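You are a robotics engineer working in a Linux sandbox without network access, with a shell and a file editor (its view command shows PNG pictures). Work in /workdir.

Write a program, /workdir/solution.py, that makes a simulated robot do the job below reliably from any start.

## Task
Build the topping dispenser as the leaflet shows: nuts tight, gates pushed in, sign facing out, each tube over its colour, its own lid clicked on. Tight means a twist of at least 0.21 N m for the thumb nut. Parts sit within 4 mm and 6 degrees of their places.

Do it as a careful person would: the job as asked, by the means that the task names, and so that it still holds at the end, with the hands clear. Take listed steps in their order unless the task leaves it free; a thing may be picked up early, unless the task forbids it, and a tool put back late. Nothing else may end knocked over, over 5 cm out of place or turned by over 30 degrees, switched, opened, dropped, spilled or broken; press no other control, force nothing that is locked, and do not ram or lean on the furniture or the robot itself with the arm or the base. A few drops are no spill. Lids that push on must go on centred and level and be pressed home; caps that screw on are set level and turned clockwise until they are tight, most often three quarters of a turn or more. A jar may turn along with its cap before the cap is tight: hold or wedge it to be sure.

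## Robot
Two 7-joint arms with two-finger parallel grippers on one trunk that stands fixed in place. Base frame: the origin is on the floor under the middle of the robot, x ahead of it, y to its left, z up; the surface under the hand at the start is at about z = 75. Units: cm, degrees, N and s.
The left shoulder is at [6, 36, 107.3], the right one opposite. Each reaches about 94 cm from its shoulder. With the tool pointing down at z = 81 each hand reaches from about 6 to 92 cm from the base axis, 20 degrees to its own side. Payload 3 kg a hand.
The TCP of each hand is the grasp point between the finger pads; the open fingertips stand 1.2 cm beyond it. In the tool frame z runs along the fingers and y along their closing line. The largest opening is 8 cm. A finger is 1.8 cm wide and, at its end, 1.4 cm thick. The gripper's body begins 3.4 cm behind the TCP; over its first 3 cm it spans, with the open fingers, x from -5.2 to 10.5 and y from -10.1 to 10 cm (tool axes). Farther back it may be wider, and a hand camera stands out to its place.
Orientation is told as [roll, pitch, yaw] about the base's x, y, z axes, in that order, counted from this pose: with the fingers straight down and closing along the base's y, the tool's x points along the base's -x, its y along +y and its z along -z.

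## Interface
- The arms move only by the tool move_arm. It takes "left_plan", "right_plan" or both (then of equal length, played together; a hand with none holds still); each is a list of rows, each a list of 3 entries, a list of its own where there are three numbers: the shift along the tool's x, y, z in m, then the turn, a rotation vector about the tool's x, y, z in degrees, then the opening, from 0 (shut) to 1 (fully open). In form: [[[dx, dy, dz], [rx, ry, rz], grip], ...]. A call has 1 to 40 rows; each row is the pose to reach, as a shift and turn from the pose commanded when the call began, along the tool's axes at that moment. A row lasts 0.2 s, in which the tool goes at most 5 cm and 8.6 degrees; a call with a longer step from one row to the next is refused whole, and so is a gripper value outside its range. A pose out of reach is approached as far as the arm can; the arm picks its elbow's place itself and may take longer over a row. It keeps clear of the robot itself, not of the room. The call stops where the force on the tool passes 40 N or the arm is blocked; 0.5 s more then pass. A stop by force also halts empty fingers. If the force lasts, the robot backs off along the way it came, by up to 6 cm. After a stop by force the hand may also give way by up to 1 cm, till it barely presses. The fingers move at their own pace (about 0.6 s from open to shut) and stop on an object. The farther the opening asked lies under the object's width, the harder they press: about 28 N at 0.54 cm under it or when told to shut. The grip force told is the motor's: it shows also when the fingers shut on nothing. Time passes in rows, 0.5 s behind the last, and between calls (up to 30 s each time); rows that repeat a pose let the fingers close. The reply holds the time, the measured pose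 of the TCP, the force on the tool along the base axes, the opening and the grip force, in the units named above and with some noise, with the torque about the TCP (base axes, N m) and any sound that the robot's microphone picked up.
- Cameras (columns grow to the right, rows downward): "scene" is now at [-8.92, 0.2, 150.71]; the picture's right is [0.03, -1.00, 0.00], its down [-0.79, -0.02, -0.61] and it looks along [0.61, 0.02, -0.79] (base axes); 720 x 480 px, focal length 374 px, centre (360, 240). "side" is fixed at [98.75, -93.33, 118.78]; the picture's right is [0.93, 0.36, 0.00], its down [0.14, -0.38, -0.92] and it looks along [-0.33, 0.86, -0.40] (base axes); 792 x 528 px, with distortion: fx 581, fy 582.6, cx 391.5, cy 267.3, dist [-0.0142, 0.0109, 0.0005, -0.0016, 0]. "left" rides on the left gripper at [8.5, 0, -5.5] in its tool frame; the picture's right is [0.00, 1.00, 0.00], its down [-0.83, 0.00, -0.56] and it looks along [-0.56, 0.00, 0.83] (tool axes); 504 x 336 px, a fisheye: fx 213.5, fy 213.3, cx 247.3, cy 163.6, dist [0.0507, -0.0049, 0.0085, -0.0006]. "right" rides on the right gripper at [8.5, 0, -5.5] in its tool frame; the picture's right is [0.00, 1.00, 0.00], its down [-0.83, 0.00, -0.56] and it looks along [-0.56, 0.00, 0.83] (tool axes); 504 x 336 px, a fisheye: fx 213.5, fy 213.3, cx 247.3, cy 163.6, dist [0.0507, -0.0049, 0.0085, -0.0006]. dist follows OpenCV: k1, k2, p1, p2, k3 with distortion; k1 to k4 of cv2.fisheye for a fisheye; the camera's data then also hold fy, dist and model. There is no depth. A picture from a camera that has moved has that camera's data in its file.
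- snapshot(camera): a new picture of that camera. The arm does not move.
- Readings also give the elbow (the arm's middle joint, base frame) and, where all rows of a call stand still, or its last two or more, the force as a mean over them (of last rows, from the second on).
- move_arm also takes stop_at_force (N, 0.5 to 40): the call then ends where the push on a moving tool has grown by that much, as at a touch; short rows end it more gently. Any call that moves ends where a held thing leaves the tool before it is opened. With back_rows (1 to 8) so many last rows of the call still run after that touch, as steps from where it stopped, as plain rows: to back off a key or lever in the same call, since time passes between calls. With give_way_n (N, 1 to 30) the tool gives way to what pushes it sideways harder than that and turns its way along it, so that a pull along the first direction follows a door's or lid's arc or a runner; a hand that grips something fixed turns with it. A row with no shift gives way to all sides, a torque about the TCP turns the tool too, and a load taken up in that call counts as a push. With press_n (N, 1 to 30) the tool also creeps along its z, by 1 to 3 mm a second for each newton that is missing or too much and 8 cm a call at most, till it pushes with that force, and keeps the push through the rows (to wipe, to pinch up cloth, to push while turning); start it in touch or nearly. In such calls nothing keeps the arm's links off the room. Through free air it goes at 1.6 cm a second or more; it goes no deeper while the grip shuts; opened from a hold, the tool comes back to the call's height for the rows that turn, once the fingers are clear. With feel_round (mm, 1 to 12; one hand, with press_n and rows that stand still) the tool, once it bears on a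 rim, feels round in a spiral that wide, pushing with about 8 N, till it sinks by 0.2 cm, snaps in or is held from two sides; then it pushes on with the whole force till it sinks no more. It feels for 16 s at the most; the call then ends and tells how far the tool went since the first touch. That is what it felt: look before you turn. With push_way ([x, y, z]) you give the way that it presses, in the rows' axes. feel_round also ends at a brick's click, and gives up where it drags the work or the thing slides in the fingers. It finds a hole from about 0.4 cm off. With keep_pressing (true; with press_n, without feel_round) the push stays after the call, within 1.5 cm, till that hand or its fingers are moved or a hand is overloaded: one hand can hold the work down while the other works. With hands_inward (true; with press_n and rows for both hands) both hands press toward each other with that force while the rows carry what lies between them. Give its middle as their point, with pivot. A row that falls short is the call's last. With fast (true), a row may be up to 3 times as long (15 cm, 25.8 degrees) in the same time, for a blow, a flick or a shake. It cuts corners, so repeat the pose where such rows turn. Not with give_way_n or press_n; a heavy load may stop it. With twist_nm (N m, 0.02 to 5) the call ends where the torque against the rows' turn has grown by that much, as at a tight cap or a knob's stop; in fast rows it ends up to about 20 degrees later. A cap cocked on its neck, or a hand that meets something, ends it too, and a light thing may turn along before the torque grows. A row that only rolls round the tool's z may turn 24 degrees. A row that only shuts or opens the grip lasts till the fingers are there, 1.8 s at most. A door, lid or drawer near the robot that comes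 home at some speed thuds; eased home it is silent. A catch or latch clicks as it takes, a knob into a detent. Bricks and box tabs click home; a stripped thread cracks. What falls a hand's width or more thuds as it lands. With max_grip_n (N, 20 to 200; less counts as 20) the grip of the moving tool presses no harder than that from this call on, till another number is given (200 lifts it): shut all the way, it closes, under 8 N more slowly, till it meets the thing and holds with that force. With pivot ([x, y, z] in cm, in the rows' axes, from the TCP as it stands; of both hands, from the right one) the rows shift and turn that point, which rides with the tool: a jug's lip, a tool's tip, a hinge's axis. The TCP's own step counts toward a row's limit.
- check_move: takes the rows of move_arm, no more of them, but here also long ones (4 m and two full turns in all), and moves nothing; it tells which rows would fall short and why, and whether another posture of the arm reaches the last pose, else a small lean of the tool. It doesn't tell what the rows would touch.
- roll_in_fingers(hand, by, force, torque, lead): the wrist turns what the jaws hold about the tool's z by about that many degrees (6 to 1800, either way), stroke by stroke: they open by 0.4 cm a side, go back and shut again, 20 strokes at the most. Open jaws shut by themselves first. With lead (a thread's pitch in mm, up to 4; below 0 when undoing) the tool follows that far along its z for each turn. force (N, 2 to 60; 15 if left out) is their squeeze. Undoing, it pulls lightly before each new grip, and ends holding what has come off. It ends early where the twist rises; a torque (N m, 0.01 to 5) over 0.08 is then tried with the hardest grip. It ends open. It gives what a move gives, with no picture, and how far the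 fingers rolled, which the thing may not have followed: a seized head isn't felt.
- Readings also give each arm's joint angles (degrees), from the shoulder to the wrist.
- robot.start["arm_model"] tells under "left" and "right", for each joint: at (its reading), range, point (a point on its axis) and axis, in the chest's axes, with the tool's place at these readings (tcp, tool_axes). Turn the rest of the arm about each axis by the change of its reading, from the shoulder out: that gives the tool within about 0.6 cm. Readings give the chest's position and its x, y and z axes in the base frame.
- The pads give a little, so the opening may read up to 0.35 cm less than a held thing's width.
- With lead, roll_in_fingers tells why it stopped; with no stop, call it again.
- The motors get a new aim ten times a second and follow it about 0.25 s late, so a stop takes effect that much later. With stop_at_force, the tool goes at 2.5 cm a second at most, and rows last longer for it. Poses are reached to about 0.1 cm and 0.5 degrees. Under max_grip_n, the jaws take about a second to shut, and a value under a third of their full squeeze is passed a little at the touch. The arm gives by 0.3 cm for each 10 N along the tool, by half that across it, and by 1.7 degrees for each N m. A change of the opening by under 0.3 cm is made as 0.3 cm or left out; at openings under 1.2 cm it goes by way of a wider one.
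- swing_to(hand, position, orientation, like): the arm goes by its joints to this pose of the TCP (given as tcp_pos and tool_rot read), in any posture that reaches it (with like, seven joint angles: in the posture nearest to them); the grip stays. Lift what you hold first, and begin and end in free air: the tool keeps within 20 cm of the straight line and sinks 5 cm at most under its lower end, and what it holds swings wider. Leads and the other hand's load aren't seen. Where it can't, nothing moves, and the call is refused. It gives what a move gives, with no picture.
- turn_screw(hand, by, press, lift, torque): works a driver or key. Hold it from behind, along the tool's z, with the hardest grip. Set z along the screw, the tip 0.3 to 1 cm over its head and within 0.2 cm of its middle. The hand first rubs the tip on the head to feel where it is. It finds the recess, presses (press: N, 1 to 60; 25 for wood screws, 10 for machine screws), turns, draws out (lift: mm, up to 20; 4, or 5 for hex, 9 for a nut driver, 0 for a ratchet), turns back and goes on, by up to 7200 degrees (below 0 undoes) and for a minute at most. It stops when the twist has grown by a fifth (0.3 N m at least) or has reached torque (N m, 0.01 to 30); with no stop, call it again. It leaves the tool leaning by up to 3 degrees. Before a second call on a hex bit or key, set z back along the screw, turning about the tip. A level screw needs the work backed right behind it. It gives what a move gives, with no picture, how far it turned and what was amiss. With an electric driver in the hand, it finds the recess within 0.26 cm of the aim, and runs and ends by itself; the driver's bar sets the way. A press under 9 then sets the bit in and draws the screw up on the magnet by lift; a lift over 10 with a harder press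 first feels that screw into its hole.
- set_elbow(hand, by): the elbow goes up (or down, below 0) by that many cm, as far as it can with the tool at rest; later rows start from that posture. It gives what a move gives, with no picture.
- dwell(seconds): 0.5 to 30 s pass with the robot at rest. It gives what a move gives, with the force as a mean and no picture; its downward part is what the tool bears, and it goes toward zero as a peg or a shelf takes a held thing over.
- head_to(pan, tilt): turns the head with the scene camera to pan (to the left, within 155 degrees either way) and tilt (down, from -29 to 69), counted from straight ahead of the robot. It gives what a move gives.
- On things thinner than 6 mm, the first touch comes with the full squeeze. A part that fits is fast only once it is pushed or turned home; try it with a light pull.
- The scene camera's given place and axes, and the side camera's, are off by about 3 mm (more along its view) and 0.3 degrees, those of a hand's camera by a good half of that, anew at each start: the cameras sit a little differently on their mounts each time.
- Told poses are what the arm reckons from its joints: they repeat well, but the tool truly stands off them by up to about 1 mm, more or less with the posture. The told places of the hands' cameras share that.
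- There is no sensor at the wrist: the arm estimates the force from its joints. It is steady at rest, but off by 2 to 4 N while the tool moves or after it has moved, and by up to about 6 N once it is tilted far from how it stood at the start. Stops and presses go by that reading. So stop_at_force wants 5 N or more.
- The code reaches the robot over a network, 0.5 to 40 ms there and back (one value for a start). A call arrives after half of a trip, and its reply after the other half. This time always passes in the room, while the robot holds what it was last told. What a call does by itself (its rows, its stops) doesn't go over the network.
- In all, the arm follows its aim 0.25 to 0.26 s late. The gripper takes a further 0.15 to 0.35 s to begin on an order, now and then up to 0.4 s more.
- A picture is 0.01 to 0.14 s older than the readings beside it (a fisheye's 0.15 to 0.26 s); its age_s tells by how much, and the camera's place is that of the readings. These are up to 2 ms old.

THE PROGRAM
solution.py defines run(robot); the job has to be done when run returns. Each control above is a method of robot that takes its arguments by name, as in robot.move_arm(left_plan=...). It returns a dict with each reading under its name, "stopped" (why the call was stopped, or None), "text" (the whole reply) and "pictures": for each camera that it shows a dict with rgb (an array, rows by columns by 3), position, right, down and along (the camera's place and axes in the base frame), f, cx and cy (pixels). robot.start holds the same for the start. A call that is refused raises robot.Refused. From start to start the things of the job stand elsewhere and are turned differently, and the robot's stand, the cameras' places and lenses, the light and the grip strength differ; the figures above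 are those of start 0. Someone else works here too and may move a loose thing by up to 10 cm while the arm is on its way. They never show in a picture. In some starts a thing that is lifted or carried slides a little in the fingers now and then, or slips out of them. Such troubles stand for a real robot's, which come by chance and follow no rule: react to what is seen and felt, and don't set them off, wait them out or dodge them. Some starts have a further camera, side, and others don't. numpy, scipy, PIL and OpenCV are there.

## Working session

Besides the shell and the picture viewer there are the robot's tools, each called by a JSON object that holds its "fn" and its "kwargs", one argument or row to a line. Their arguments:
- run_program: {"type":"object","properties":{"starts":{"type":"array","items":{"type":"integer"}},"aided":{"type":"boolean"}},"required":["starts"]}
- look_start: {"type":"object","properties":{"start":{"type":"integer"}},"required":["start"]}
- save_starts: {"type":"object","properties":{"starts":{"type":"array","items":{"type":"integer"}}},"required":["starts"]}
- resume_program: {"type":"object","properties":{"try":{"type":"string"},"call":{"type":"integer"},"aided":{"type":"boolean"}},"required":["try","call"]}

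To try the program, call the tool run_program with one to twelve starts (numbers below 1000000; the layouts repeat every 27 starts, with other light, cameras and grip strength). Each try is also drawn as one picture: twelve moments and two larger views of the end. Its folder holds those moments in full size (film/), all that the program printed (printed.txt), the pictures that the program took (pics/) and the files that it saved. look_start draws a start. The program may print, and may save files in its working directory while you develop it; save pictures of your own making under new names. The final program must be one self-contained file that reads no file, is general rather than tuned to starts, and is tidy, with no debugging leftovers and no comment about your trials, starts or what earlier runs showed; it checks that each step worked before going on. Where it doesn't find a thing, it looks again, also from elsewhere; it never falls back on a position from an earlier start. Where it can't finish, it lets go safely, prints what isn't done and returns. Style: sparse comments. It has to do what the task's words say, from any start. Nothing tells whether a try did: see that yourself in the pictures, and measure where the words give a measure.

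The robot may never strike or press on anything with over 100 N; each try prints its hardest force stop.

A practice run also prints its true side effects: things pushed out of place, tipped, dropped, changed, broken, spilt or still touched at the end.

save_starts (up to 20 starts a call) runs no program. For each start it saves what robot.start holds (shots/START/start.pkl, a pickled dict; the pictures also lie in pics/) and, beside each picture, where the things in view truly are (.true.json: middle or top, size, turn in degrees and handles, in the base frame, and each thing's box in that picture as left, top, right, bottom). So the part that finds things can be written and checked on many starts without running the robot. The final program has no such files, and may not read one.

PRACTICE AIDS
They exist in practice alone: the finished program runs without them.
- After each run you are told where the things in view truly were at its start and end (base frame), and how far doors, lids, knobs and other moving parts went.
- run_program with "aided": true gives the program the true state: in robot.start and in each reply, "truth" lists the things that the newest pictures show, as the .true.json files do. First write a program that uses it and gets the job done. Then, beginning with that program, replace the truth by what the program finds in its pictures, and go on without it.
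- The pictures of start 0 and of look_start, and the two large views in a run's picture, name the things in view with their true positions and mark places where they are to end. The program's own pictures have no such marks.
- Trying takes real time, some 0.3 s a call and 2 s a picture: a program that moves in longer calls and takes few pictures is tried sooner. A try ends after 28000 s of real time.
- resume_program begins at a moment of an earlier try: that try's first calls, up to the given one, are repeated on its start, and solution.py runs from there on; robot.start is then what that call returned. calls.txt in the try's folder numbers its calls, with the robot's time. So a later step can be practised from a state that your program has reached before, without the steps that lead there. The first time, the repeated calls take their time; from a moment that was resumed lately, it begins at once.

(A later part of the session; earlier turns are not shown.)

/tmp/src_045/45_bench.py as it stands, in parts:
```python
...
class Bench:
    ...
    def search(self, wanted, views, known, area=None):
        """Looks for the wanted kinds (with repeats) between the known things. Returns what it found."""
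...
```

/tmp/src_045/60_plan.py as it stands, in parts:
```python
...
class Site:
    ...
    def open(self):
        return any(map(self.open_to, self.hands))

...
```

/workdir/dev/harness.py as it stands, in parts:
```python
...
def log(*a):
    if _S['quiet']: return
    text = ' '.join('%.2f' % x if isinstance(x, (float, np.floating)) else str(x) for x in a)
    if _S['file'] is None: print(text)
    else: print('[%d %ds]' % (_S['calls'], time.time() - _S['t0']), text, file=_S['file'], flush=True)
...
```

```bash
cd /workdir && sed -n 168,577p runs/045_start154/log.txt | grep "roll_in\|touched\|TROUBLE\|STEP\|seated" | sed -E "s/left joints allow a turn about the tool's z of: \[[^]]*\]//; s/roll_in_fingers \{'hand': '(left|right)', 'by': (-?[0-9]+)[^}]*\}/roll \2/" | cut -c1-260
```

```text
[194 703s] STEP 7 thumb nut
[216 778s]   seated [ 0.01 -0.07  0.67 -0.07  0.15 -0.  ] 0.67
[222 803s]     roll 270 left [59.89, -3.58, 88.17] F [1.2, 0.6, -1.3] T [-0.13, 0.38, 0.16] gap 4.52 fingers rolled: 270.0 | strokes: 2
[224 824s]     roll 270 left [59.83, -3.56, 88.07] F [0.8, 0.5, 0.2] T [-0.18, 0.15, 0.08] gap 4.52 fingers rolled: 270.0 | strokes: 2
[226 844s]     roll 270 left [59.83, -3.57, 88.01] F [0.0, 0.1, 0.2] T [0.0, 0.16, 0.1] gap 4.52 fingers rolled: 270.0 | strokes: 2
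[228 864s]     roll 270 left [59.82, -3.52, 87.9] F [0.6, 0.5, -1.4] T [-0.07, 0.19, 0.07] gap 4.49 fingers rolled: 270.0 | strokes: 2
[230 886s]     roll 270 left [59.93, -3.62, 87.89] F [1.1, -0.1, -0.8] T [-0.12, 0.25, 0.05] gap 4.49 fingers rolled: 270.0 | strokes: 2
[232 910s]     roll 270 left [59.81, -3.54, 87.79] F [-0.1, -0.5, -0.9] T [-0.1, 0.13, 0.1] gap 4.49 fingers rolled: 270.0 | strokes: 2
[234 935s]     roll 270 left [59.82, -3.56, 87.76] F [0.2, 0.2, -1.5] T [0.11, 0.21, 0.07] gap 4.47 fingers rolled: 270.0 | strokes: 2
[236 961s]     roll 270 left [59.8, -3.54, 87.65] F [0.8, -0.8, -0.9] T [0.16, 0.22, 0.08] gap 4.47 fingers rolled: 270.0 | strokes: 2
[238 991s]     roll 270 left [59.6, -3.47, 87.68] F [0.4, 0.7, -0.6] T [-0.12, 0.22, 0.02] gap 4.47 fingers rolled: 270.0 | strokes: 2
[240 1027s]     roll 270 left [60.05, -3.6, 87.62] F [0.3, -0.6, 0.4] T [0.03, 0.24, 0.07] gap 4.52 fingers rolled: 270.0 | strokes: 3
[242 1065s]     roll 270 left [59.91, -3.51, 87.74] F [0.6, 0.5, 0.6] T [-0.15, 0.27, 0.11] gap 4.49 fingers rolled: 270.0 | strokes: 3
[244 1105s]     roll 270 left [59.61, -3.5, 87.73] F [-0.1, -0.7, -0.7] T [-0.02, 0.16, 0.05] gap 4.52 fingers rolled: 270.0 | strokes: 3
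[246 1143s]     roll 270 left [59.69, -3.57, 87.76] F [-0.1, -0.4, -0.2] T [0.06, 0.16, 0.06] gap 4.52 fingers rolled: 270.0 | strokes: 3
[248 1183s]     roll 270 left [59.6, -3.52, 87.78] F [0.4, -1.4, -1.4] T [0.03, 0.23, -0.03] gap 4.52 fingers rolled: 270.0 | strokes: 3
[266 1232s]     roll -270 left [59.68, -3.61, 88.35] F [0.4, 0.2, 0.1] T [-0.05, 0.29, 0.18] gap 4.47 fingers rolled: -270.0 | strokes: 2
[268 1260s]     roll -270 left [59.68, -3.6, 88.39] F [0.1, -0.8, -0.5] T [0.16, 0.31, 0.12] gap 4.47 fingers rolled: -270.0 | strokes: 2
[270 1296s]     roll 270 left [59.61, -3.62, 88.37] F [-0.5, 0.0, -0.8] T [-0.03, 0.11, 0.02] gap 4.41 fingers rolled: 270.0 | strokes: 3
[272 1324s]     roll 270 left [59.65, -3.57, 88.35] F [0.1, -0.2, -0.7] T [0.09, 0.13, 0.1] gap 4.47 fingers rolled: 270.0 | strokes: 2
[274 1364s]     roll 270 left [59.78, -3.65, 88.28] F [0.5, -0.4, -0.2] T [-0.09, 0.3, 0.01] gap 4.47 fingers rolled: 270.0 | strokes: 3
[276 1402s]     roll 270 left [59.82, -3.68, 88.22] F [0.7, 0.0, -0.3] T [-0.04, 0.27, 0.02] gap 4.47 fingers rolled: 270.0 | strokes: 3
[278 1442s]     roll 270 left [59.62, -3.54, 88.24] F [1.2, -1.0, -0.4] T [0.02, 0.29, 0.13] gap 4.49 fingers rolled: 270.0 | strokes: 3
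[280 1483s]     roll 270 left [59.79, -3.67, 88.26] F [0.6, 0.2, -0.4] T [-0.11, 0.28, 0.06] gap 4.44 fingers rolled: 270.0 | strokes: 3
[282 1541s]     roll 270 left [59.68, -3.61, 88.31] F [1.1, -0.2, -0.2] T [0.06, 0.31, 0.08] gap 4.44 fingers rolled: 156.0 | strokes: 5 | stopped: the twist at the wrist rose to the torque asked for
[296 1567s]   touched 0.14
[296 1567s] STEP 8 thumb nut
[319 1620s]   seated [-0.02 -0.07  0.67 -0.3   0.12 -0.  ] 0.66
[324 1646s]     roll 270 left [64.69, 23.99, 88.19] F [0.0, 0.6, -2.0] T [-0.2, 0.19, 0.02] gap 4.47 fingers rolled: 270.0 | strokes: 2
[326 1669s]     roll 270 left [64.73, 23.97, 88.13] F [0.5, -1.1, -1.1] T [0.13, 0.3, -0.02] gap 4.47 fingers rolled: 270.0 | strokes: 2
[328 1691s]     roll 270 left [64.66, 23.99, 88.04] F [-0.2, 0.2, -0.8] T [-0.14, 0.11, 0.1] gap 4.47 fingers rolled: 270.0 | strokes: 2
[330 1714s]     roll 270 left [64.66, 23.99, 88.03] F [1.2, 0.4, 0.0] T [-0.09, 0.21, 0.12] gap 4.47 fingers rolled: 270.0 | strokes: 2
[332 1736s]     roll 270 left [64.75, 23.97, 88.0] F [0.2, -0.4, -1.2] T [-0.01, 0.19, -0.11] gap 4.47 fingers rolled: 270.0 | strokes: 2
[334 1758s]     roll 270 left [64.7, 23.97, 87.85] F [-0.5, 0.1, -0.4] T [0.04, 0.21, 0.06] gap 4.47 fingers rolled: 270.0 | strokes: 2
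[336 1783s]     roll 270 left [64.78, 23.97, 87.82] F [-0.1, 0.6, -0.5] T [-0.15, 0.19, 0.01] gap 4.47 fingers rolled: 270.0 | strokes: 2
[338 1811s]     roll 270 left [64.65, 23.98, 87.76] F [0.9, 0.1, 0.0] T [-0.08, 0.14, -0.04] gap 4.47 fingers rolled: 270.0 | strokes: 2
[340 1843s]     roll 270 left [64.69, 24.0, 87.85] F [0.3, -1.2, -1.0] T [0.18, 0.29, 0.0] gap 4.44 fingers rolled: 270.0 | strokes: 2
[342 1871s]     roll 270 left [64.81, 24.03, 87.82] F [0.3, 0.1, -0.3] T [0.0, 0.13, -0.06] gap 4.55 fingers rolled: 270.0 | strokes: 2
[344 1903s]     roll 270 left [64.71, 24.02, 87.89] F [0.9, -0.3, -0.6] T [0.04, 0.19, 0.01] gap 4.55 fingers rolled: 270.0 | strokes: 2
[346 1932s]     roll 270 left [64.88, 23.98, 87.86] F [0.4, -1.1, -1.6] T [0.08, 0.29, 0.13] gap 4.55 fingers rolled: 270.0 | strokes: 2
[348 1971s]     roll 270 left [64.64, 24.04, 87.89] F [0.1, 0.1, -0.2] T [-0.08, 0.13, 0.07] gap 4.55 fingers rolled: 270.0 | strokes: 4
[350 1998s]     roll 270 left [64.73, 24.03, 87.88] F [0.5, 1.2, -1.2] T [-0.27, 0.32, -0.07] gap 4.55 fingers rolled: 270.0 | strokes: 2
[367 2047s]     roll -270 left [64.61, 23.98, 88.32] F [0.7, -0.9, -0.2] T [0.08, 0.12, 0.06] gap 4.49 fingers rolled: -270.0 | strokes: 2
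[369 2075s]     roll -270 left [64.62, 24.07, 88.4] F [-0.2, -1.3, -0.7] T [0.15, 0.23, 0.1] gap 4.49 fingers rolled: -270.0 | strokes: 2
[371 2102s]     roll 270 left [64.58, 24.04, 88.29] F [0.5, -0.6, -0.2] T [0.0, 0.24, 0.04] gap 4.49 fingers rolled: 270.0 | strokes: 2
[373 2131s]     roll 270 left [64.59, 24.06, 88.32] F [0.2, 0.0, 0.4] T [-0.11, 0.26, -0.03] gap 4.49 fingers rolled: 270.0 | strokes: 2
[375 2173s]     roll 270 left [64.55, 24.09, 88.24] F [0.8, -0.3, -0.6] T [0.0, 0.29, 0.06] gap 4.52 fingers rolled: 270.0 | strokes: 4
[377 2203s]     roll 270 left [64.6, 24.07, 88.24] F [0.5, -0.1, -1.0] T [-0.08, 0.25, 0.12] gap 4.52 fingers rolled: 270.0 | strokes: 2
[379 2235s]     roll 270 left [64.65, 24.06, 88.12] F [0.2, 0.4, -1.5] T [-0.12, 0.23, -0.04] gap 4.52 fingers rolled: 270.0 | strokes: 2
[381 2265s]     roll 270 left [64.72, 24.04, 88.16] F [0.1, 0.6, -0.5] T [-0.1, 0.35, 0.15] gap 4.52 fingers rolled: 270.0 | strokes: 2
[383 2295s]     roll 270 left [64.61, 24.06, 88.11] F [0.6, -0.2, -1.2] T [-0.05, 0.28, -0.12] gap 4.52 fingers rolled: 270.0 | strokes: 2
[385 2341s]     roll 270 left [64.55, 24.06, 88.11] F [0.5, 0.1, -0.1] T [-0.06, 0.35, -0.02] gap 4.52 fingers rolled: 270.0 | strokes: 4
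[387 2380s]     roll 270 left [64.63, 24.09, 88.13] F [-0.3, -0.9, 0.0] T [0.08, 0.19, 0.0] gap 4.52 fingers rolled: 270.0 | strokes: 3
[389 2407s]     roll 270 left [64.77, 24.06, 88.16] F [-0.3, -1.2, -0.5] T [0.09, 0.33, 0.03] gap 4.52 fingers rolled: 270.0 | strokes: 2
[391 2454s]     roll 270 left [64.63, 24.04, 88.02] F [0.2, -0.3, -0.1] T [0.08, 0.11, 0.08] gap 4.55 fingers rolled: 270.0 | strokes: 4
[393 2480s]     roll 270 left [64.57, 24.13, 88.1] F [0.8, -0.1, -0.7] T [-0.04, 0.19, 0.14] gap 4.52 fingers rolled: 270.0 | strokes: 2
[395 2511s]     roll 270 left [65.74, 24.1, 88.15] F [-0.3, -1.3, -1.1] T [0.09, 0.12, 0.05] gap 4.58 fingers rolled: 270.0 | strokes: 2
[397 2548s]     roll 270 left [64.32, 24.22, 88.17] F [0.5, -0.3, -0.7] T [0.01, 0.22, -0.01] gap 4.52 fingers rolled: 270.0 | strokes: 3
[408 2569s] TROUBLE the thumb nut doesn't get tight on the bridge
[416 2584s]   seated [-0.19 -0.27  0.32  0.74  0.52  0.01] 0.40
[421 2618s]     roll 270 left [64.35, 24.29, 88.21] F [0.3, -0.5, 0.3] T [0.07, 0.26, -0.06] gap 4.52 fingers rolled: 270.0 | strokes: 2
[423 2646s]     roll 270 left [64.82, 24.38, 88.22] F [0.4, -0.7, -0.1] T [0.0, 0.19, -0.02] gap 4.52 fingers rolled: 270.0 | strokes: 2
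[425 2673s]     roll 270 left [64.48, 24.23, 88.11] F [0.1, -0.7, -0.9] T [0.03, 0.15, 0.02] gap 4.52 fingers rolled: 270.0 | strokes: 2
[427 2702s]     roll 270 left [64.34, 24.34, 88.14] F [0.0, -1.6, -1.2] T [0.19, 0.28, -0.04] gap 4.52 fingers rolled: 270.0 | strokes: 2
[429 2747s]     roll 270 left [64.34, 24.25, 88.12] F [0.8, 0.7, 0.2] T [0.02, 0.3, 0.02] gap 4.52 fingers rolled: 270.0 | strokes: 4
[431 2776s]     roll 270 left [64.43, 24.21, 88.08] F [0.1, 0.0, -0.3] T [0.0, 0.21, -0.01] gap 4.52 fingers rolled: 270.0 | strokes: 2
[433 2809s]     roll 270 left [64.45, 24.34, 88.11] F [0.4, -0.2, 0.5] T [0.03, 0.3, 0.01] gap 4.52 fingers rolled: 270.0 | strokes: 2
[435 2839s]     roll 270 left [64.43, 24.21, 88.09] F [0.7, -0.4, 0.7] T [0.02, 0.43, -0.02] gap 4.52 fingers rolled: 270.0 | strokes: 2
[437 2871s]     roll 270 left [64.44, 24.33, 88.11] F [-0.5, 0.4, -0.8] T [-0.03, 0.25, 0.06] gap 4.52 fingers rolled: 270.0 | strokes: 2
[439 2902s]     roll 270 left [64.38, 24.32, 88.05] F [0.3, -0.2, -0.1] T [0.1, 0.35, 0.09] gap 4.55 fingers rolled: 270.0 | strokes: 2
[441 2930s]     roll 270 left [64.33, 24.3, 88.03] F [0.6, -0.4, 0.1] T [-0.01, 0.11, 0.0] gap 4.55 fingers rolled: 270.0 | strokes: 2
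[443 2959s]     roll 270 left [64.44, 24.38, 88.06] F [-0.2, -0.5, 0.0] T [0.05, 0.24, 0.02] gap 4.55 fingers rolled: 270.0 | strokes: 2
[445 2987s]     roll 270 left [64.46, 24.41, 88.04] F [0.6, -0.2, -1.6] T [0.08, 0.29, -0.01] gap 4.55 fingers rolled: 270.0 | strokes: 2
[447 3020s]     roll 270 left [64.4, 24.42, 88.13] F [0.0, -1.1, -0.4] T [0.16, 0.29, 0.04] gap 4.52 fingers rolled: 270.0 | strokes: 2
[463 3070s]     roll -270 left [64.37, 24.47, 88.37] F [0.9, 0.2, -0.8] T [0.0, 0.21, -0.07] gap 4.49 fingers rolled: -270.0 | strokes: 2
[465 3097s]     roll -270 left [64.35, 24.41, 88.47] F [1.2, 0.0, 0.5] T [-0.03, 0.33, 0.01] gap 4.49 fingers rolled: -270.0 | strokes: 2
[467 3122s]     roll 270 left [64.14, 24.44, 88.47] F [0.1, -0.6, 0.0] T [-0.02, 0.25, 0.09] gap 4.49 fingers rolled: 270.0 | strokes: 2
[469 3152s]     roll 270 left [64.29, 24.47, 88.45] F [0.6, -0.5, -0.8] T [0.02, 0.32, 0.08] gap 4.49 fingers rolled: 270.0 | strokes: 2
[471 3183s]     roll 270 left [64.29, 24.4, 88.46] F [0.5, -0.7, -0.1] T [0.13, 0.24, 0.06] gap 4.49 fingers rolled: 270.0 | strokes: 2
[473 3214s]     roll 270 left [64.34, 24.44, 88.42] F [0.4, -0.9, 0.2] T [0.1, 0.34, 0.21] gap 4.49 fingers rolled: 270.0 | strokes: 2
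[475 3243s]     roll 270 left [64.49, 24.42, 88.42] F [0.1, -0.7, 0.7] T [0.0, 0.15, 0.03] gap 4.49 fingers rolled: 270.0 | strokes: 2
[477 3272s]     roll 270 left [64.36, 24.46, 88.32] F [-0.5, -0.2, -1.2] T [0.05, 0.08, 0.04] gap 4.49 fingers rolled: 270.0 | strokes: 2
[479 3301s]     roll 270 left [64.53, 24.49, 88.33] F [0.2, -0.1, 0.9] T [0.08, 0.24, 0.06] gap 4.52 fingers rolled: 270.0 | strokes: 2
[481 3327s]     roll 270 left [64.31, 24.47, 88.26] F [0.6, -0.5, -0.1] T [0.05, 0.22, 0.01] gap 4.52 fingers rolled: 270.0 | strokes: 2
[483 3356s]     roll 270 left [64.41, 24.43, 88.22] F [0.2, 0.2, -0.3] T [-0.08, 0.22, 0.03] gap 4.52 fingers rolled: 270.0 | strokes: 2
[485 3383s]     roll 270 left [64.35, 24.46, 88.2] F [0.0, 0.4, 0.8] T [0.05, 0.29, 0.11] gap 4.52 fingers rolled: 270.0 | strokes: 2
[487 3410s]     roll 270 left [64.44, 24.46, 88.2] F [1.0, -0.4, -0.3] T [0.05, 0.28, -0.03] gap 4.52 fingers rolled: 270.0 | strokes: 2
[489 3439s]     roll 270 left [64.5, 24.42, 88.13] F [0.4, -0.5, -0.2] T [0.04, 0.26, -0.07] gap 4.52 fingers rolled: 270.0 | strokes: 2
[491 3470s]     roll 270 left [64.46, 24.43, 88.11] F [0.7, -0.5, -0.1] T [0.02, 0.31, 0.21] gap 4.52 fingers rolled: 270.0 | strokes: 2
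[493 3497s]     roll 270 left [64.36, 24.48, 88.1] F [1.0, -0.6, -1.2] T [-0.03, 0.34, -0.05] gap 4.52 fingers rolled: 270.0 | strokes: 2
[504 3517s] TROUBLE the thumb nut doesn't get tight on the bridge
[512 3531s]   seated [-0.19 -0.25  0.32  0.68  0.37  0.  ] 0.39
[517 3564s]     roll 270 left [64.25, 24.45, 88.21] F [-0.5, -1.0, -0.6] T [0.08, 0.29, -0.01] gap 4.52 fingers rolled: 270.0 | strokes: 2
[519 3589s]     roll 270 left [64.48, 24.46, 88.16] F [1.3, 0.4, 0.1] T [-0.02, 0.39, 0.03] gap 4.52 fingers rolled: 270.0 | strokes: 2
[521 3617s]     roll 270 left [64.34, 24.5, 88.15] F [1.2, -0.1, -1.2] T [0.11, 0.38, 0.07] gap 4.52 fingers rolled: 270.0 | strokes: 2
[523 3643s]     roll 270 left [64.36, 24.47, 88.15] F [-0.6, 0.4, -0.8] T [-0.08, 0.18, 0.04] gap 4.52 fingers rolled: 270.0 | strokes: 2
[525 3675s]     roll 270 left [64.52, 24.54, 88.15] F [0.4, 0.7, 0.5] T [-0.01, 0.13, 0.07] gap 4.52 fingers rolled: 270.0 | strokes: 2
[527 3706s]     roll 270 left [64.59, 24.54, 88.17] F [0.8, -0.3, -0.2] T [0.04, 0.39, 0.05] gap 4.52 fingers rolled: 270.0 | strokes: 2
[529 3733s]     roll 270 left [64.43, 24.48, 88.09] F [0.4, -0.1, -0.2] T [0.0, 0.36, 0.06] gap 4.52 fingers rolled: 270.0 | strokes: 2
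[531 3765s]     roll 270 left [64.52, 24.54, 88.13] F [0.9, -0.1, 0.3] T [-0.01, 0.24, 0.16] gap 4.52 fingers rolled: 270.0 | strokes: 2
[533 3794s]     roll 270 left [64.24, 24.42, 88.11] F [0.3, -0.1, 0.2] T [0.02, 0.29, -0.08] gap 4.52 fingers rolled: 270.0 | strokes: 2
[535 3821s]     roll 270 left [64.28, 24.53, 87.95] F [0.7, -1.1, 0.5] T [0.15, 0.25, 0.07] gap 4.55 fingers rolled: 270.0 | strokes: 2
[537 3848s]     roll 270 left [64.3, 24.57, 88.05] F [0.4, -0.7, -0.6] T [0.11, 0.23, -0.07] gap 4.55 fingers rolled: 270.0 | strokes: 2
[539 3877s]     roll 270 left [64.56, 24.59, 88.08] F [-0.1, -0.6, 0.4] T [-0.02, 0.11, -0.08] gap 4.52 fingers rolled: 270.0 | strokes: 2
[541 3908s]     roll 270 left [64.44, 24.57, 88.09] F [1.0, -0.3, -0.1] T [-0.07, 0.22, -0.02] gap 4.52 fingers rolled: 270.0 | strokes: 2
[543 3937s]     roll 270 left [64.39, 24.57, 88.14] F [1.0, 0.7, -0.7] T [-0.1, 0.27, 0.02] gap 4.52 fingers rolled: 270.0 | strokes: 2
[560 3988s]     roll -270 left [64.23, 24.58, 88.29] F [0.7, -0.8, -1.3] T [0.07, 0.16, 0.09] gap 4.49 fingers rolled: -270.0 | strokes: 2
[562 4015s]     roll -270 left [64.27, 24.65, 88.39] F [0.4, -0.4, 0.2] T [-0.01, 0.29, 0.03] gap 4.49 fingers rolled: -270.0 | strokes: 2
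[564 4039s]     roll 270 left [64.14, 24.51, 88.37] F [1.6, -0.3, 0.1] T [0.19, 0.34, -0.07] gap 4.49 fingers rolled: 270.0 | strokes: 2
[566 4069s]     roll 270 left [64.26, 24.61, 88.35] F [-0.6, -0.7, -0.1] T [0.24, 0.09, -0.07] gap 4.49 fingers rolled: 270.0 | strokes: 2
[568 4096s]     roll 270 left [64.31, 24.58, 88.23] F [0.7, -0.2, 0.1] T [-0.01, 0.31, 0.02] gap 4.52 fingers rolled: 270.0 | strokes: 2
[570 4122s]     roll 270 left [64.19, 24.6, 88.26] F [0.6, -1.6, 0.1] T [0.28, 0.17, -0.01] gap 4.52 fingers rolled: 270.0 | strokes: 2
[572 4150s]     roll 270 left [64.18, 24.5, 88.22] F [1.0, 0.2, 0.7] T [-0.12, 0.27, -0.05] gap 4.52 fingers rolled: 270.0 | strokes: 2
[574 4179s]     roll 270 left [64.2, 24.61, 88.18] F [0.3, 0.0, 0.0] T [0.04, 0.2, 0.0] gap 4.52 fingers rolled: 270.0 | strokes: 2
[576 4208s]     roll 270 left [64.22, 24.62, 88.14] F [1.0, 0.4, -1.0] T [-0.12, 0.24, -0.01] gap 4.52 fingers rolled: 270.0 | strokes: 2
[578 4235s]     roll 270 left [64.37, 24.59, 88.11] F [1.4, 0.2, -1.3] T [-0.05, 0.47, -0.01] gap 4.52 fingers rolled: 270.0 | strokes: 2
[580 4266s]     roll 270 left [64.24, 24.67, 88.04] F [0.1, -0.2, 0.0] T [0.04, 0.21, 0.02] gap 4.52 fingers rolled: 270.0 | strokes: 2
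[582 4296s]     roll 270 left [64.39, 24.63, 88.02] F [0.0, -0.3, 0.1] T [0.06, 0.16, -0.11] gap 4.52 fingers rolled: 270.0 | strokes: 2
[584 4329s]     roll 270 left [64.3, 24.64, 88.12] F [1.1, 0.3, 0.0] T [0.06, 0.29, 0.02] gap 4.52 fingers rolled: 270.0 | strokes: 2
[586 4357s]     roll 270 left [64.36, 24.63, 88.11] F [0.3, -0.4, 0.0] T [0.07, 0.29, 0.0] gap 4.52 fingers rolled: 270.0 | strokes: 2
[588 4384s]     roll 270 left [64.32, 24.62, 88.13] F [0.1, -0.4, -1.1] T [-0.08, 0.17, 0.0] gap 4.52 fingers rolled: 270.0 | strokes: 2
[590 4410s]     roll 270 left [64.18, 24.66, 88.11] F [-1.2, -0.5, 0.1] T [0.02, -0.01, -0.11] gap 4.52 fingers rolled: 270.0 | strokes: 2
[601 4429s] TROUBLE the thumb nut doesn't get tight on the bridge
[609 4442s]   seated [-0.18 -0.27  0.31  0.73  0.25  0.  ] 0.39
[616 4471s]     roll 270 left [64.2, 24.65, 88.27] F [-0.2, 0.2, 0.2] T [0.05, 0.28, -0.03] gap 4.52 fingers rolled: 270.0 | strokes: 2
[618 4498s]     roll 270 left [64.28, 24.68, 88.24] F [-0.1, 0.3, -0.9] T [-0.02, 0.12, 0.0] gap 4.52 fingers rolled: 270.0 | strokes: 2
[620 4526s]     roll 270 left [64.26, 24.64, 88.22] F [0.2, 0.2, 0.5] T [-0.03, 0.16, -0.06] gap 4.52 fingers rolled: 270.0 | strokes: 2
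[622 4551s]     roll 270 left [64.04, 24.65, 88.2] F [0.4, -0.1, 0.2] T [0.06, 0.18, -0.1] gap 4.52 fingers rolled: 270.0 | strokes: 2
[624 4577s]     roll 270 left [64.16, 24.69, 88.11] F [0.2, 0.9, -0.2] T [-0.11, 0.29, 0.04] gap 4.52 fingers rolled: 270.0 | strokes: 2
[626 4607s]     roll 270 left [64.16, 24.59, 88.12] F [-0.5, 0.9, -0.2] T [-0.13, 0.09, -0.1] gap 4.52 fingers rolled: 270.0 | strokes: 2
[628 4640s]     roll 270 left [64.38, 24.78, 88.09] F [-0.3, 0.8, 0.2] T [0.05, 0.03, -0.01] gap 4.52 fingers rolled: 270.0 | strokes: 2
[630 4670s]     roll 270 left [64.16, 24.71, 88.12] F [0.8, 0.1, 1.1] T [0.1, 0.19, -0.06] gap 4.52 fingers rolled: 270.0 | strokes: 2
[632 4697s]     roll 270 left [64.14, 24.69, 88.09] F [0.2, 0.1, -0.6] T [-0.09, 0.21, 0.03] gap 4.52 fingers rolled: 270.0 | strokes: 2
[634 4723s]     roll 270 left [64.08, 24.75, 88.14] F [0.6, -0.2, 0.9] T [0.05, 0.33, 0.01] gap 4.52 fingers rolled: 270.0 | strokes: 2
[636 4750s]     roll 270 left [64.4, 24.8, 88.17] F [-0.6, -0.1, 0.4] T [0.07, 0.04, 0.11] gap 4.52 fingers rolled: 270.0 | strokes: 2
[638 4775s]     roll 270 left [64.19, 24.77, 88.16] F [0.0, 0.9, -0.2] T [-0.22, 0.27, -0.01] gap 4.52 fingers rolled: 270.0 | strokes: 2
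[640 4802s]     roll 270 left [64.31, 24.76, 88.11] F [-0.4, -0.4, 0.5] T [0.11, 0.21, -0.14] gap 4.52 fingers rolled: 270.0 | strokes: 2
[642 4826s]     roll 270 left [64.21, 24.72, 88.07] F [0.1, 0.2, 0.1] T [0.06, 0.22, 0.1] gap 4.52 fingers rolled: 270.0 | strokes: 2
[660 4873s]     roll -270 left [64.19, 24.79, 88.39] F [1.7, -0.3, 0.1] T [0.03, 0.28, -0.12] gap 4.49 fingers rolled: -270.0 | strokes: 2
[662 4898s]     roll -270 left [64.17, 24.78, 88.49] F [0.5, 0.1, 0.5] T [0.02, 0.19, 0.01] gap 4.49 fingers rolled: -270.0 | strokes: 2
[664 4920s]     roll 270 left [64.17, 24.73, 88.47] F [0.5, 0.1, -0.3] T [0.12, 0.18, 0.01] gap 4.49 fingers rolled: 270.0 | strokes: 2
[666 4945s]     roll 270 left [64.32, 24.84, 88.52] F [0.6, -0.1, 1.1] T [0.09, 0.19, -0.01] gap 4.49 fingers rolled: 270.0 | strokes: 2
[668 4968s]     roll 270 left [64.26, 24.78, 88.52] F [0.2, 0.0, 1.1] T [0.03, 0.18, -0.11] gap 4.49 fingers rolled: 270.0 | strokes: 2
[670 4990s]     roll 270 left [64.15, 24.8, 88.55] F [0.6, 1.3, 1.1] T [-0.07, 0.21, 0.11] gap 4.49 fingers rolled: 270.0 | strokes: 2
[672 5013s]     roll 270 left [63.99, 24.67, 88.51] F [-0.1, -0.1, 0.9] T [0.15, 0.24, -0.01] gap 4.49 fingers rolled: 270.0 | strokes: 2
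[674 5045s]     roll 270 left [63.83, 24.76, 88.47] F [0.2, 0.6, 0.1] T [0.12, 0.3, -0.02] gap 4.52 fingers rolled: 134.0 | strokes: 3 | stopped: the twist at the wrist rose to the torque asked for
[687 5067s]   touched 0.14
[687 5067s] STEP 9 valve body
```

```bash
cd /workdir && cat > /tmp/nuts.py <<'E'
import re,glob
for f in sorted(glob.glob('runs/0[34][0-9]_*/log.txt')):
    t=open(f).read().splitlines()
    if not any('roll_in' in l for l in t): continue
    g=[float(m.group(2)) for l in t if (m:=re.search(r'gripped ([\d.]+) ([\d.]+)',l))]
    out=[];cur=''
    for l in t:
        if 'STEP' in l and cur: out.append(cur);cur=''
        if 'roll_in' in l:
            m=re.search(r'rolled: (-?[\d.]+) \| strokes: (\d+)',l)
            if m: cur+=('-' if m.group(1)[0]=='-' else '')+m.group(2)+(f'({m.group(1)[:-2]})' if 'asked' in l else ('!' if 'stopped' in l else ''))
        if cur and (m:=re.search(r'touched ([-\d.]+)',l)): cur+=' t'+m.group(1)
    print(f[5:17], 'grip %.0f/%.0f'%(min(g),max(g)) if g else '', ' | '.join(o[:60] for o in out))
E
python /tmp/nuts.py
```

```text
034_start31/ grip 17/39 774(94) | 777(203)
035_start54/ grip 17/45 
035_start57/ grip 20/22 774(100) | 776(153)
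035_start58/ grip 18/32 774(119) | 774(144)
035_start62/ grip 17/38 774(94) | 774(94)
035_start64/ grip 18/32 776(299) | 7782(1)
035_start67/ grip 19/40 774(115)
035_start70/ grip 18/31 
037_start110 grip 18/39 222222222(31) t0.09 | 222222222(17) t0.06
037_start111 grip 18/34 222222224(86) t-0.01 | 222222222(11) t0.06
037_start112 grip 18/38 222222222(21) t0.09 | 222222222(2) t0.07
037_start113 grip 19/40 222222224(116) t0.03 | 222222222(11) t0.07
037_start114 grip 17/35 222222222(27) t0.08 | 222222222(2) t0.11
037_start115 grip 18/39 222222222(21) t0.04 | 222222222(11) t0.03
037_start117 grip 18/32 222222222(2) t0.12 | 222222222(11) t0.07
037_start118 grip 17/36 222222222(2) t0.06 | 222222222(2) t0.05
037_start119 grip 17/36 2222222232(2) t0.01 | 222222222(11) t0.05
037_start120 grip 16/26 22222222322(2) t0.02 | 222222222(2) t0.07
037_start121 grip 17/41 222222224(163) t0.08 | 222222222(11) t0.02
039_start122 grip 18/34 222222222(11) t0.06 | 222222222(1) t0.04
039_start123 grip 16/26 222222222(21) t0.09 | 222222222(1) t0.03
039_start124 grip 20/41 2222222252(17) t0.04 | 222222223(64) t0.08
039_start125 grip 16/27 222222222(2) t0.05 | 222222222(12) t0.08
039_start126 grip 16/43 222222223222(0) t0.02 | 222222222(12) t0.05
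039_start127 grip 18/32 22222222232(2) t0.13 | 2222222222(2) t0.11
039_start128 grip 9/31 222222222(11) t0.09 | 2222222224(80) t0.06
039_start129 grip 18/37 222222222(21) t0.05 | 222222222(2) t0.08
039_start130 grip 18/26 222222222(21) t0.10
039_start131 grip 16/42 222222222(22) t0.09 | 222222222(17) t0.04
039_start132 grip 16/42 22222222324(87) t-0.04 | 222222222(17) t0.03
039_start133 grip 17/38 222222222(11) t0.08 | 222222222(22) t0.05
040_start0/l grip 9/28 2222222225234(63) t0.06 | 2222222222(8) t0.09
040_start1/l grip 6/31 222222222(22) t0.05
040_start11/ grip 18/25 222222222(21) t0.04
040_start14/ grip 18/35 222222222(2) t0.05
040_start17/ grip 16/28 222222222(2) t0.09 | 222222222(11) t0.07
040_start19/ grip 16/42 2222222222(2) t0.05
040_start26/ grip 16/26 22222222244(61) t0.01 | 222222222(46) t0.02
040_start3/l grip 16/28 22222222322(22) t0.04
040_start6/l grip 7/36 2222222232(1) t0.11
040_start9/l grip 17/36 222222222(2) t0.03 | 222222222(2) t0.09
041_start2/l grip 17/36 222222224(87) t0.05 | 222222223(64) t0.02
041_start4/l grip 17/36 222222222(11) t0.06
042_start134 grip 18/38 222222222(11) t-0.02 | 222222222(32) t0.08
042_start135 grip 16/45 222222222(11) t0.05 | 222222222(2) t0.03
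042_start136 grip 17/41 2222222232(22) t0.06 | 222222222(11) t0.11
042_start138 grip 19/34 222222222(2) t0.04 | 222222222(1) t0.06
042_start139 grip 18/34 2222222232(2) t0.07 | 222222222(11) t0.05
042_start140 grip 16/29 222222222(2) t0.08 | 222222222(21) t0.10
042_start141 grip 16/44 2222222244(61) t-0.00 | 222222222(1) t0.05
042_start142 grip 16/26 2222222224(206) t0.05 | 222222222(21) t0.06
042_start143 grip 18/26 222222222(11) t0.08 | 222222222(31) t0.10
042_start144 grip 16/28 2222222222222(42) t0.06 | 222222222(11) t0.05
042_start145 grip 18/38 222222222(21) t0.01 | 222222222(55) t0.07
045_start146 grip 18/37 222222222(1) t0.02 | 222222222(11) t0.03
045_start147 grip 17/35 222222222(22) t0.08 | 222222222(12) t0.07
045_start148 grip 16/28 2222222232(1) t0.03 | 222222222(1) t0.05
045_start149 grip 16/45 222222222(2) t0.10 | 2222222222(1) t0.12
045_start150 grip 18/34 222222222(17) t0.11 | 222222222(22) t-0.00
045_start151 grip 17/42 222222222(2) t0.15 | 222222222(2) t0.04
045_start152 grip 17/39 222222222(11) t0.12 | 222222222(2) t0.08
045_start153 grip 18/26 222222223222(1) t0.09 | 222222222(21) t0.02
045_start154 grip 16/28 22222222233333-2-23233335(156) t0.14 | 22222222222242-2-22242222432422322224222222222-2-22222222222
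045_start155 grip 17/41 222222225(135) t0.06 | 222222222(27) t0.06
045_start156 grip 17/30 222222222(11) t0.04 | 222222223(63) t0.07
045_start157 grip 18/24 2222222252(1) t0.07 | 222222223222(21) t0.06
```

```bash
cd /workdir && grep -c crack runs/0*/log.txt | grep -v ":0"; ls runs/045_start154 runs/045_start154/film; sed -n 1,40p dev/ov.py; grep -n "^ *\(23[5-9]\|24[0-2]\)\b" runs/045_start154/calls.txt | cut -c1-250; head -5 runs/045_start154/calls.txt
```

```text
runs/045_start154:
calls.txt
film
film.png
jpg_00.pkl
jpg_01.pkl
jpg_02.pkl
jpg_03.pkl
jpg_04.pkl
jpg_05.pkl
jpg_06.pkl
jpg_07.pkl
jpg_08.pkl
jpg_09.pkl
log.txt
pics
printed.txt
solution.py
state_01.pkl
state_02.pkl
state_03.pkl
state_04.pkl
state_05.pkl
state_06.pkl
state_07.pkl
state_08.pkl
state_09.pkl
state_10.pkl
state_11.pkl
state_12.pkl
state_13.pkl
state_14.pkl
views.pkl

runs/045_start154/film:
00_0s.png
01_111s.png
02_176s.png
03_373s.png
04_596s.png
05_1109s.png
06_1381s.png
07_1936s.png
08_2400s.png
09_3292s.png
10_3843s.png
11_4343s.png
exec(open('/workdir/dev/lib.py').read())
# ov.py run calls... [box=l,t,r,b] [s=2] [c=2] [raw=1]
o=dict(a.split('=') for a in sys.argv if '=' in a); R=records(sys.argv[1]); ims=[]
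for c in [int(a) for a in sys.argv[2:] if '=' not in a]:
    c=min(R,key=lambda k:abs(k-c)); v,b=rview(R[c]); im=overlay(v,[] if 'raw' in o else [t for t in b.things if np.linalg.norm(t.centre-v.eye)<float(o.get('d',35))],int(o.get('s',2)),eval(o.get('box','None')),float(o.get('g',.7)))
    cv2.putText(im,str(c),(5,18),0,.6,(0,255,255),2); ims.append(im)
mont(ims,'/tmp/m.png',min(len(ims),int(o.get('c',2))))
235:235 603.6 s move_arm
236:236 613.8 s roll_in_fingers
237:237 621.5 s move_arm
238:238 635.8 s roll_in_fingers
239:239 643.7 s move_arm
240:240 662.2 s roll_in_fingers
241:241 669.9 s move_arm
242:242 688.9 s roll_in_fingers
1 1.0 s move_arm
2 3.9 s move_arm
3 4.3 s snapshot
4 4.7 s snapshot
5 7.2 s move_arm
```

```bash
cd /workdir && cat dev/harness.py; cat dev/x_nudge.py | head -60
```

```text
# ---- practice harness
import sys, time, pickle, traceback
cv2.setNumThreads(1)
np.set_printoptions(suppress=True, linewidth=200, precision=2)
KINDS = {k.name: k for k in list(globals().values()) + LIDS if isinstance(k, Kind)}
_S = dict(file=None, t0=time.time(), calls=0, pics=0, quiet=False)
def log(*a):
    if _S['quiet']: return
    text = ' '.join('%.2f' % x if isinstance(x, (float, np.floating)) else str(x) for x in a)
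    if _S['file'] is None: print(text)
    else: print('[%d %ds]' % (_S['calls'], time.time() - _S['t0']), text, file=_S['file'], flush=True)
def P(pose): return '(%.2f %.2f %.2f|%.1f t%.1f)' % (*pose[:3, 3], yaw_of(pose), tilt_of(pose))
def dump(bench):
    if _S['file']:
        pickle.dump([(t.kind.name, t.pose, t.score, t.flavour) for t in [bench.table, bench.wall] + bench.things], open('bench_%04d.pkl' % _S['calls'], 'wb'))
def undump(rows):
    b = Bench.__new__(Bench); b.table, b.wall, *b.things = [Thing(KINDS[r[0]], np.array(r[1]), *r[2:4]) for r in rows]; rim = b.table.surface()[:, :2]; b.area = rim.min(0) - 2, rim.max(0) + 2; return b
def overlay(v, things, s=2, box=None, gamma=.8):
    im = cv2.resize(np.clip(255 * (v.rgb[..., ::-1] / 255) ** gamma, 0, 255).astype('u1'), None, fx=s, fy=s, interpolation=cv2.INTER_CUBIC)
    v = copy.copy(v); v.carried = []
    for t in things:
        m = Matches(v, t.kind.shape, t.pose, 4, [(u.kind.shape, u.pose) for u in things if u is not t])
        tr = m.trust() / m.weight
        for p, w in zip(m.pixels, tr): cv2.circle(im, tuple(np.round((p + .5) * s - .5).astype(int).tolist()), 1 if s > 1 else 0, (0, 255, 0) if w > .4 else (0, 0, 255), -1)
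    return im if box is None else im[box[1] * s:box[3] * s, box[0] * s:box[2] * s]
_call, _look = Rig.call, Rig.look
def _flush(rig):
    last = _S.pop('view', None)
    if last and _S['file']:
        n, v, hand, gap = last
        with open('views.pkl', 'ab') as f:
            pickle.dump(dict(call=n, pic=_S['pics'], hand=hand.name, tool=v.tool, mount=inverse(v.tool) @ v.pose, gap=gap, grey=v.grey,
                things=[(t.kind.name, t.pose, t.score, t.flavour) for t in [rig.bench.table, rig.bench.wall] + rig.bench.things] if rig.bench else None), f)
class _TimeUp(BaseException): pass
def _logged(self, control, **a):
    _flush(self)
    if _S['file'] and time.time() - _S['t0'] > globals().get('TIME_CAP', 6200): raise _TimeUp()
    r = _call(self, control, **a); _S['calls'] += 1
    if control == 'snapshot' and _S['file']:
        p = r['pictures'][a['camera']]; p = dict({k: p[k] for k in ('f', 'fy', 'cx', 'cy', 'dist')}, jpg=cv2.imencode('.jpg', np.asarray(p['rgb'])[..., ::-1], [cv2.IMWRITE_JPEG_QUALITY, 96, cv2.IMWRITE_JPEG_SAMPLING_FACTOR, cv2.IMWRITE_JPEG_SAMPLING_FACTOR_444])[1].tobytes(), truth=r.get('truth'))
        with open('jpg_%02d.pkl' % (_S['calls'] // 100), 'ab') as f: pickle.dump((_S['calls'], p), f)
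    extra = [l for l in r['text'].split('\n') if l and not l.startswith(('left_', 'right_', 'chest', 'head', 'clock'))]
    opts = {k: v for k, v in a.items() if not k.endswith('_plan')}
    if control != 'snapshot' and (r['stopped'] or opts):
        h = a.get('hand') or ('left' if 'left_plan' in a else 'right')
        log('   ', control, {k: np.round(v, 2).tolist() if isinstance(v, (list, float)) else v for k, v in opts.items()}, h, self.reply[h + '_tcp_pos'], 'F', self.reply[h + '_contact_force'], 'T', self.reply[h + '_ft_torque'], 'gap', self.reply[h + '_finger_gap'], ' | '.join(extra)[:400])
    elif any('sound' in l.lower() or 'heard' in l.lower() for l in extra): log('   ', control, ' | '.join(extra)[:300])
    return r
def _looked(self, hand):
    v = _look(self, hand); _S['rig'] = self; _S['pics'] += 1; _S['view'] = (_S['calls'], v, hand, hand.gap); return v
Rig.call, Rig.look = _logged, _looked
_run = run
def run(robot):
    _S['file'] = open('log.txt', 'w'); _S['t0'] = time.time(); _S['calls'] = _S['pics'] = 0
    st = globals().get('RESUME')
    if st:
        _S['calls'] = st['calls']; fake = dict(right=[1, 0, 0], down=[0, 1, 0], along=[0, 0, 1], position=[0, 0, 0])
        robot.start.update(pictures=dict(left=fake, right=fake), arm_model=dict(left=st['hands'][0][3], right=st['hands'][1][3]))
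    try: (globals().get('practice') or _run)(robot)
    except _TimeUp: log('TIME UP'); print('practice time cap reached')
    except Exception: log(traceback.format_exc()); print(traceback.format_exc()[-250:])
    if 'rig' in _S: _flush(_S['rig'])
    log('end; cpu', time.process_time())

def _state(b):
    T = [b.bench.table, b.bench.wall] + b.bench.things
    return dict(step=_S['step'], calls=_S['calls'], reply={k: v for k, v in b.rig.reply.items() if k.startswith(('left_', 'right_', 'chest'))}, things=[(t.kind.name, t.pose, t.score, t.flavour, T.index(t.parent) if t.parent else None) for t in T], area=b.bench.area,
        fitted={(k.name, p): T.index(t) for (k, p), t in b.fitted.items()}, hands=[(h.mount, h.grey, h.opening, h.model) for h in b.rig.hands],
        rest={k: v for k, v in vars(b).items() if isinstance(v, np.ndarray)})
def restore(b, st):
    b.bench = b.rig.bench = undump(st['things']); b.bench.area = st['area']; b.planner = Planner(b.rig)
    T = [b.bench.table, b.bench.wall] + b.bench.things
    for t, r in zip(T, st['things']): t.parent = T[r[4]] if r[4] else None
    b.fitted = {(KINDS[k], p): T[i] for (k, p), i in st['fitted'].items()}
    for h, r in zip(b.rig.hands, st['hands']): h.mount, h.grey, h.opening, h.model = r
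    vars(b).update(st['rest']); b.planner.holder_home = st['rest'].get('holder_home')
def skip(b, name):
    _S['step'] = _S.get('step', -1) + 1
    st = globals().get('RESUME')
    if st and _S['step'] < st['step'] or _S['step'] > globals().get('LAST', 99) + 1 or _S['step'] in globals().get('SKIP', ()): return True
    if st and _S['step'] == st['step']: restore(b, st)
    log('STEP', _S['step'], name)
    b.holder_home = b.planner and b.planner.holder_home
    if b.bench: pickle.dump(_state(b), open('state_%02d.pkl' % _S['step'], 'wb'))
    return _S['step'] > globals().get('LAST', 99)
# practice only: tries strokes on many parts
def _nsteps(self):
    yield "finding the parts", self.survey
    rng = np.random.default_rng(int(abs(self.robot_seed) * 1000))
    things = sorted(self.bench.loose, key=lambda t: (tilt_of(t.pose) < 20, rng.random()))
    things = [t for t in things if tilt_of(t.pose) > 20 or t.kind not in (TUBE, VALVE)]
    things = list({t.kind.name[-3:]: t for t in things[::-1]}.values())[::-1]
    def one(t, pressing):
        pl = self.planner; ways = pl.ways_out(t); ways = [w for w in ways if np.linalg.norm(w) < 5]
        if not ways: return
        skin = t.surface(100); th = pl.site(t).things
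        ways = [w * 1.5 for w in ways if self.rig.rooms(balls(skin + w * 1.5, .01), th).min() > 1]
        if not ways: return
        w = ways[rng.integers(len(ways))]; pl.ways_out = lambda thing: [w]
        S = globals()['Stroke']; globals()['Stroke'] = lambda c, h, tool, way, p: S(c + 500 * (p != pressing), h, tool, way, p)
        try: s = pl.stroke(t)
        finally: del pl.ways_out; globals()['Stroke'] = S
        if s:
            c = t.centre; tl = tilt_of(t.pose); self.nudge(t, s); d = t.centre - c
            log('RESULT', t.kind.name, 'drag' if s.pressing else 'push', 'lean %.0f' % lean_of(s.tool), 'along %.1f aside %.1f' % (d @ unit(w), np.cross(unit(w), d)[2]), 'tilt %.0f -> %.0f' % (tl, tilt_of(t.pose)))
    for k, t in enumerate(things[:4]):
        yield 'nudge', partial(one, t, bool(rng.random() < 0.65))
def _nbuild(self):
    self.robot_seed = self.rig.robot.start['left_tcp_pos'][1]
    for name, step in _nsteps(self):
        try: step()
        except Exception: log('TROUBLE', traceback.format_exc()[-300:])
Builder.build = _nbuild
TIME_CAP = 1500
```

```bash
cd /workdir && for r in 154 153 157; do echo $r; awk '{d=$2-p; p=$2} /roll_in/{printf "%d:%.1f ", $1, d}' runs/045_start$r/calls.txt | cut -c1-900; echo; done; sed -n 218,250p runs/045_start154/calls.txt | awk '{printf "%s %s %s; ", $1,$2,$4}'; grep "^\[24[02] " runs/045_start154/log.txt | cut -c1-600; ls runs/045_start154/pics | head -3
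```

```text
154
222:9.8 224:9.8 226:10.1 228:9.8 230:9.8 232:9.9 234:10.1 236:10.2 238:14.3 240:18.5 242:19.0 244:19.7 246:21.4 248:21.1 266:12.4 268:12.7 270:21.5 272:13.3 274:21.5 276:20.3 278:20.6 280:20.6 282:35.0 324:10.2 326:9.8 328:9.9 330:9.8 332:9.8 334:9.8 336:9.8 338:10.2 340:13.5 342:12.3 344:14.1 346:12.2 348:21.4 350:12.3 367:12.2 369:12.8 371:13.5 373:12.8 375:21.8 377:12.9 379:13.5 381:12.6 383:13.2 385:22.9 387:19.0 389:11.6 391:22.3 393:11.0 395:12.2 397:18.8 421:13.2 423:12.2 425:11.6 427:12.8 429:22.8 431:12.2 433:12.8 435:12.8 437:12.8 439:12.5 441:12.2 443:11.7 445:11.2 447:13.5 463:12.2 465:12.2 467:12.3 469:12.9 471:12.9 473:13.2 475:12.3 477:13.0 479:12.6 481:11.4 483:12.3 485:11.3 487:11.6 489:11.6 491:12.8 493:11.0 517:12.8 519:10.4 521:12.2 523:11.0 525:13.1 527:13.4 529:11.1 531:12.9 533:11.4 535:11.1 537:11.4 539:11.3 541:12.8 543:11.6 560:12.4 562:12.3 564:12.3 566:12.9 56

153
278:10.0 280:9.8 282:9.8 284:9.8 286:9.8 289:9.8 291:9.8 293:9.8 295:19.9 298:9.8 300:9.8 302:12.0 350:9.8 352:10.0 354:9.8 356:9.8 358:9.8 360:9.8 362:9.8 364:9.8 366:13.7 

157
300:9.8 302:10.5 304:10.0 306:9.8 308:10.2 310:9.9 312:9.8 314:10.2 316:31.7 318:12.1 368:9.9 370:9.8 372:10.0 374:9.9 376:9.9 378:9.9 380:9.9 382:9.8 384:21.4 386:11.1 388:11.0 390:13.7 

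218 473.9 move_arm; 219 474.8 move_arm; 220 475.6 move_arm; 221 479.9 move_arm; 222 489.7 roll_in_fingers; 223 497.5 move_arm; 224 507.3 roll_in_fingers; 225 515.1 move_arm; 226 525.2 roll_in_fingers; 227 533.0 move_arm; 228 542.8 roll_in_fingers; 229 550.6 move_arm; 230 560.4 roll_in_fingers; 231 568.1 move_arm; 232 578.0 roll_in_fingers; 233 585.8 move_arm; 234 595.9 roll_in_fingers; 235 603.6 move_arm; 236 613.8 roll_in_fingers; 237 621.5 move_arm; 238 635.8 roll_in_fingers; 239 643.7 move_arm; 240 662.2 roll_in_fingers; 241 669.9 move_arm; 242 688.9 roll_in_fingers; 243 696.6 move_arm; 244 716.3 roll_in_fingers; 245 724.1 move_arm; 246 745.5 roll_in_fingers; 247 753.3 move_arm; 248 774.4 roll_in_fingers; 249 776.1 move_arm; 250 777.5 set_elbow; [240 1027s]     roll_in_fingers {'hand': 'left', 'by': 270, 'force': 20, 'lead': 1.25, 'torque': 0.3} left [60.05, -3.6, 87.62] F [0.3, -0.6, 0.4] T [0.03, 0.24, 0.07] gap 4.52 fingers rolled: 270.0 | strokes: 3
[240 1027s]   rolled [   0.7   43.5   41.9   97.3  -35.2   53.2 -158.5]
[242 1065s]     roll_in_fingers {'hand': 'left', 'by': 270, 'force': 20, 'lead': 1.25, 'torque': 0.3} left [59.91, -3.51, 87.74] F [0.6, 0.5, 0.6] T [-0.15, 0.27, 0.11] gap 4.49 fingers rolled: 270.0 | strokes: 3
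[242 1065s]   rolled [   0.5   43.3   42.1   97.6  -35.    53.3 -158.6]
000_left.json
000_left.png
000_right.json
```

```bash
cd /workdir && python dev/ov.py 045_start154 216 254 257 286 319 404 416 680 raw=1 s=1 c=3 && echo ok
```

```text
ok
```

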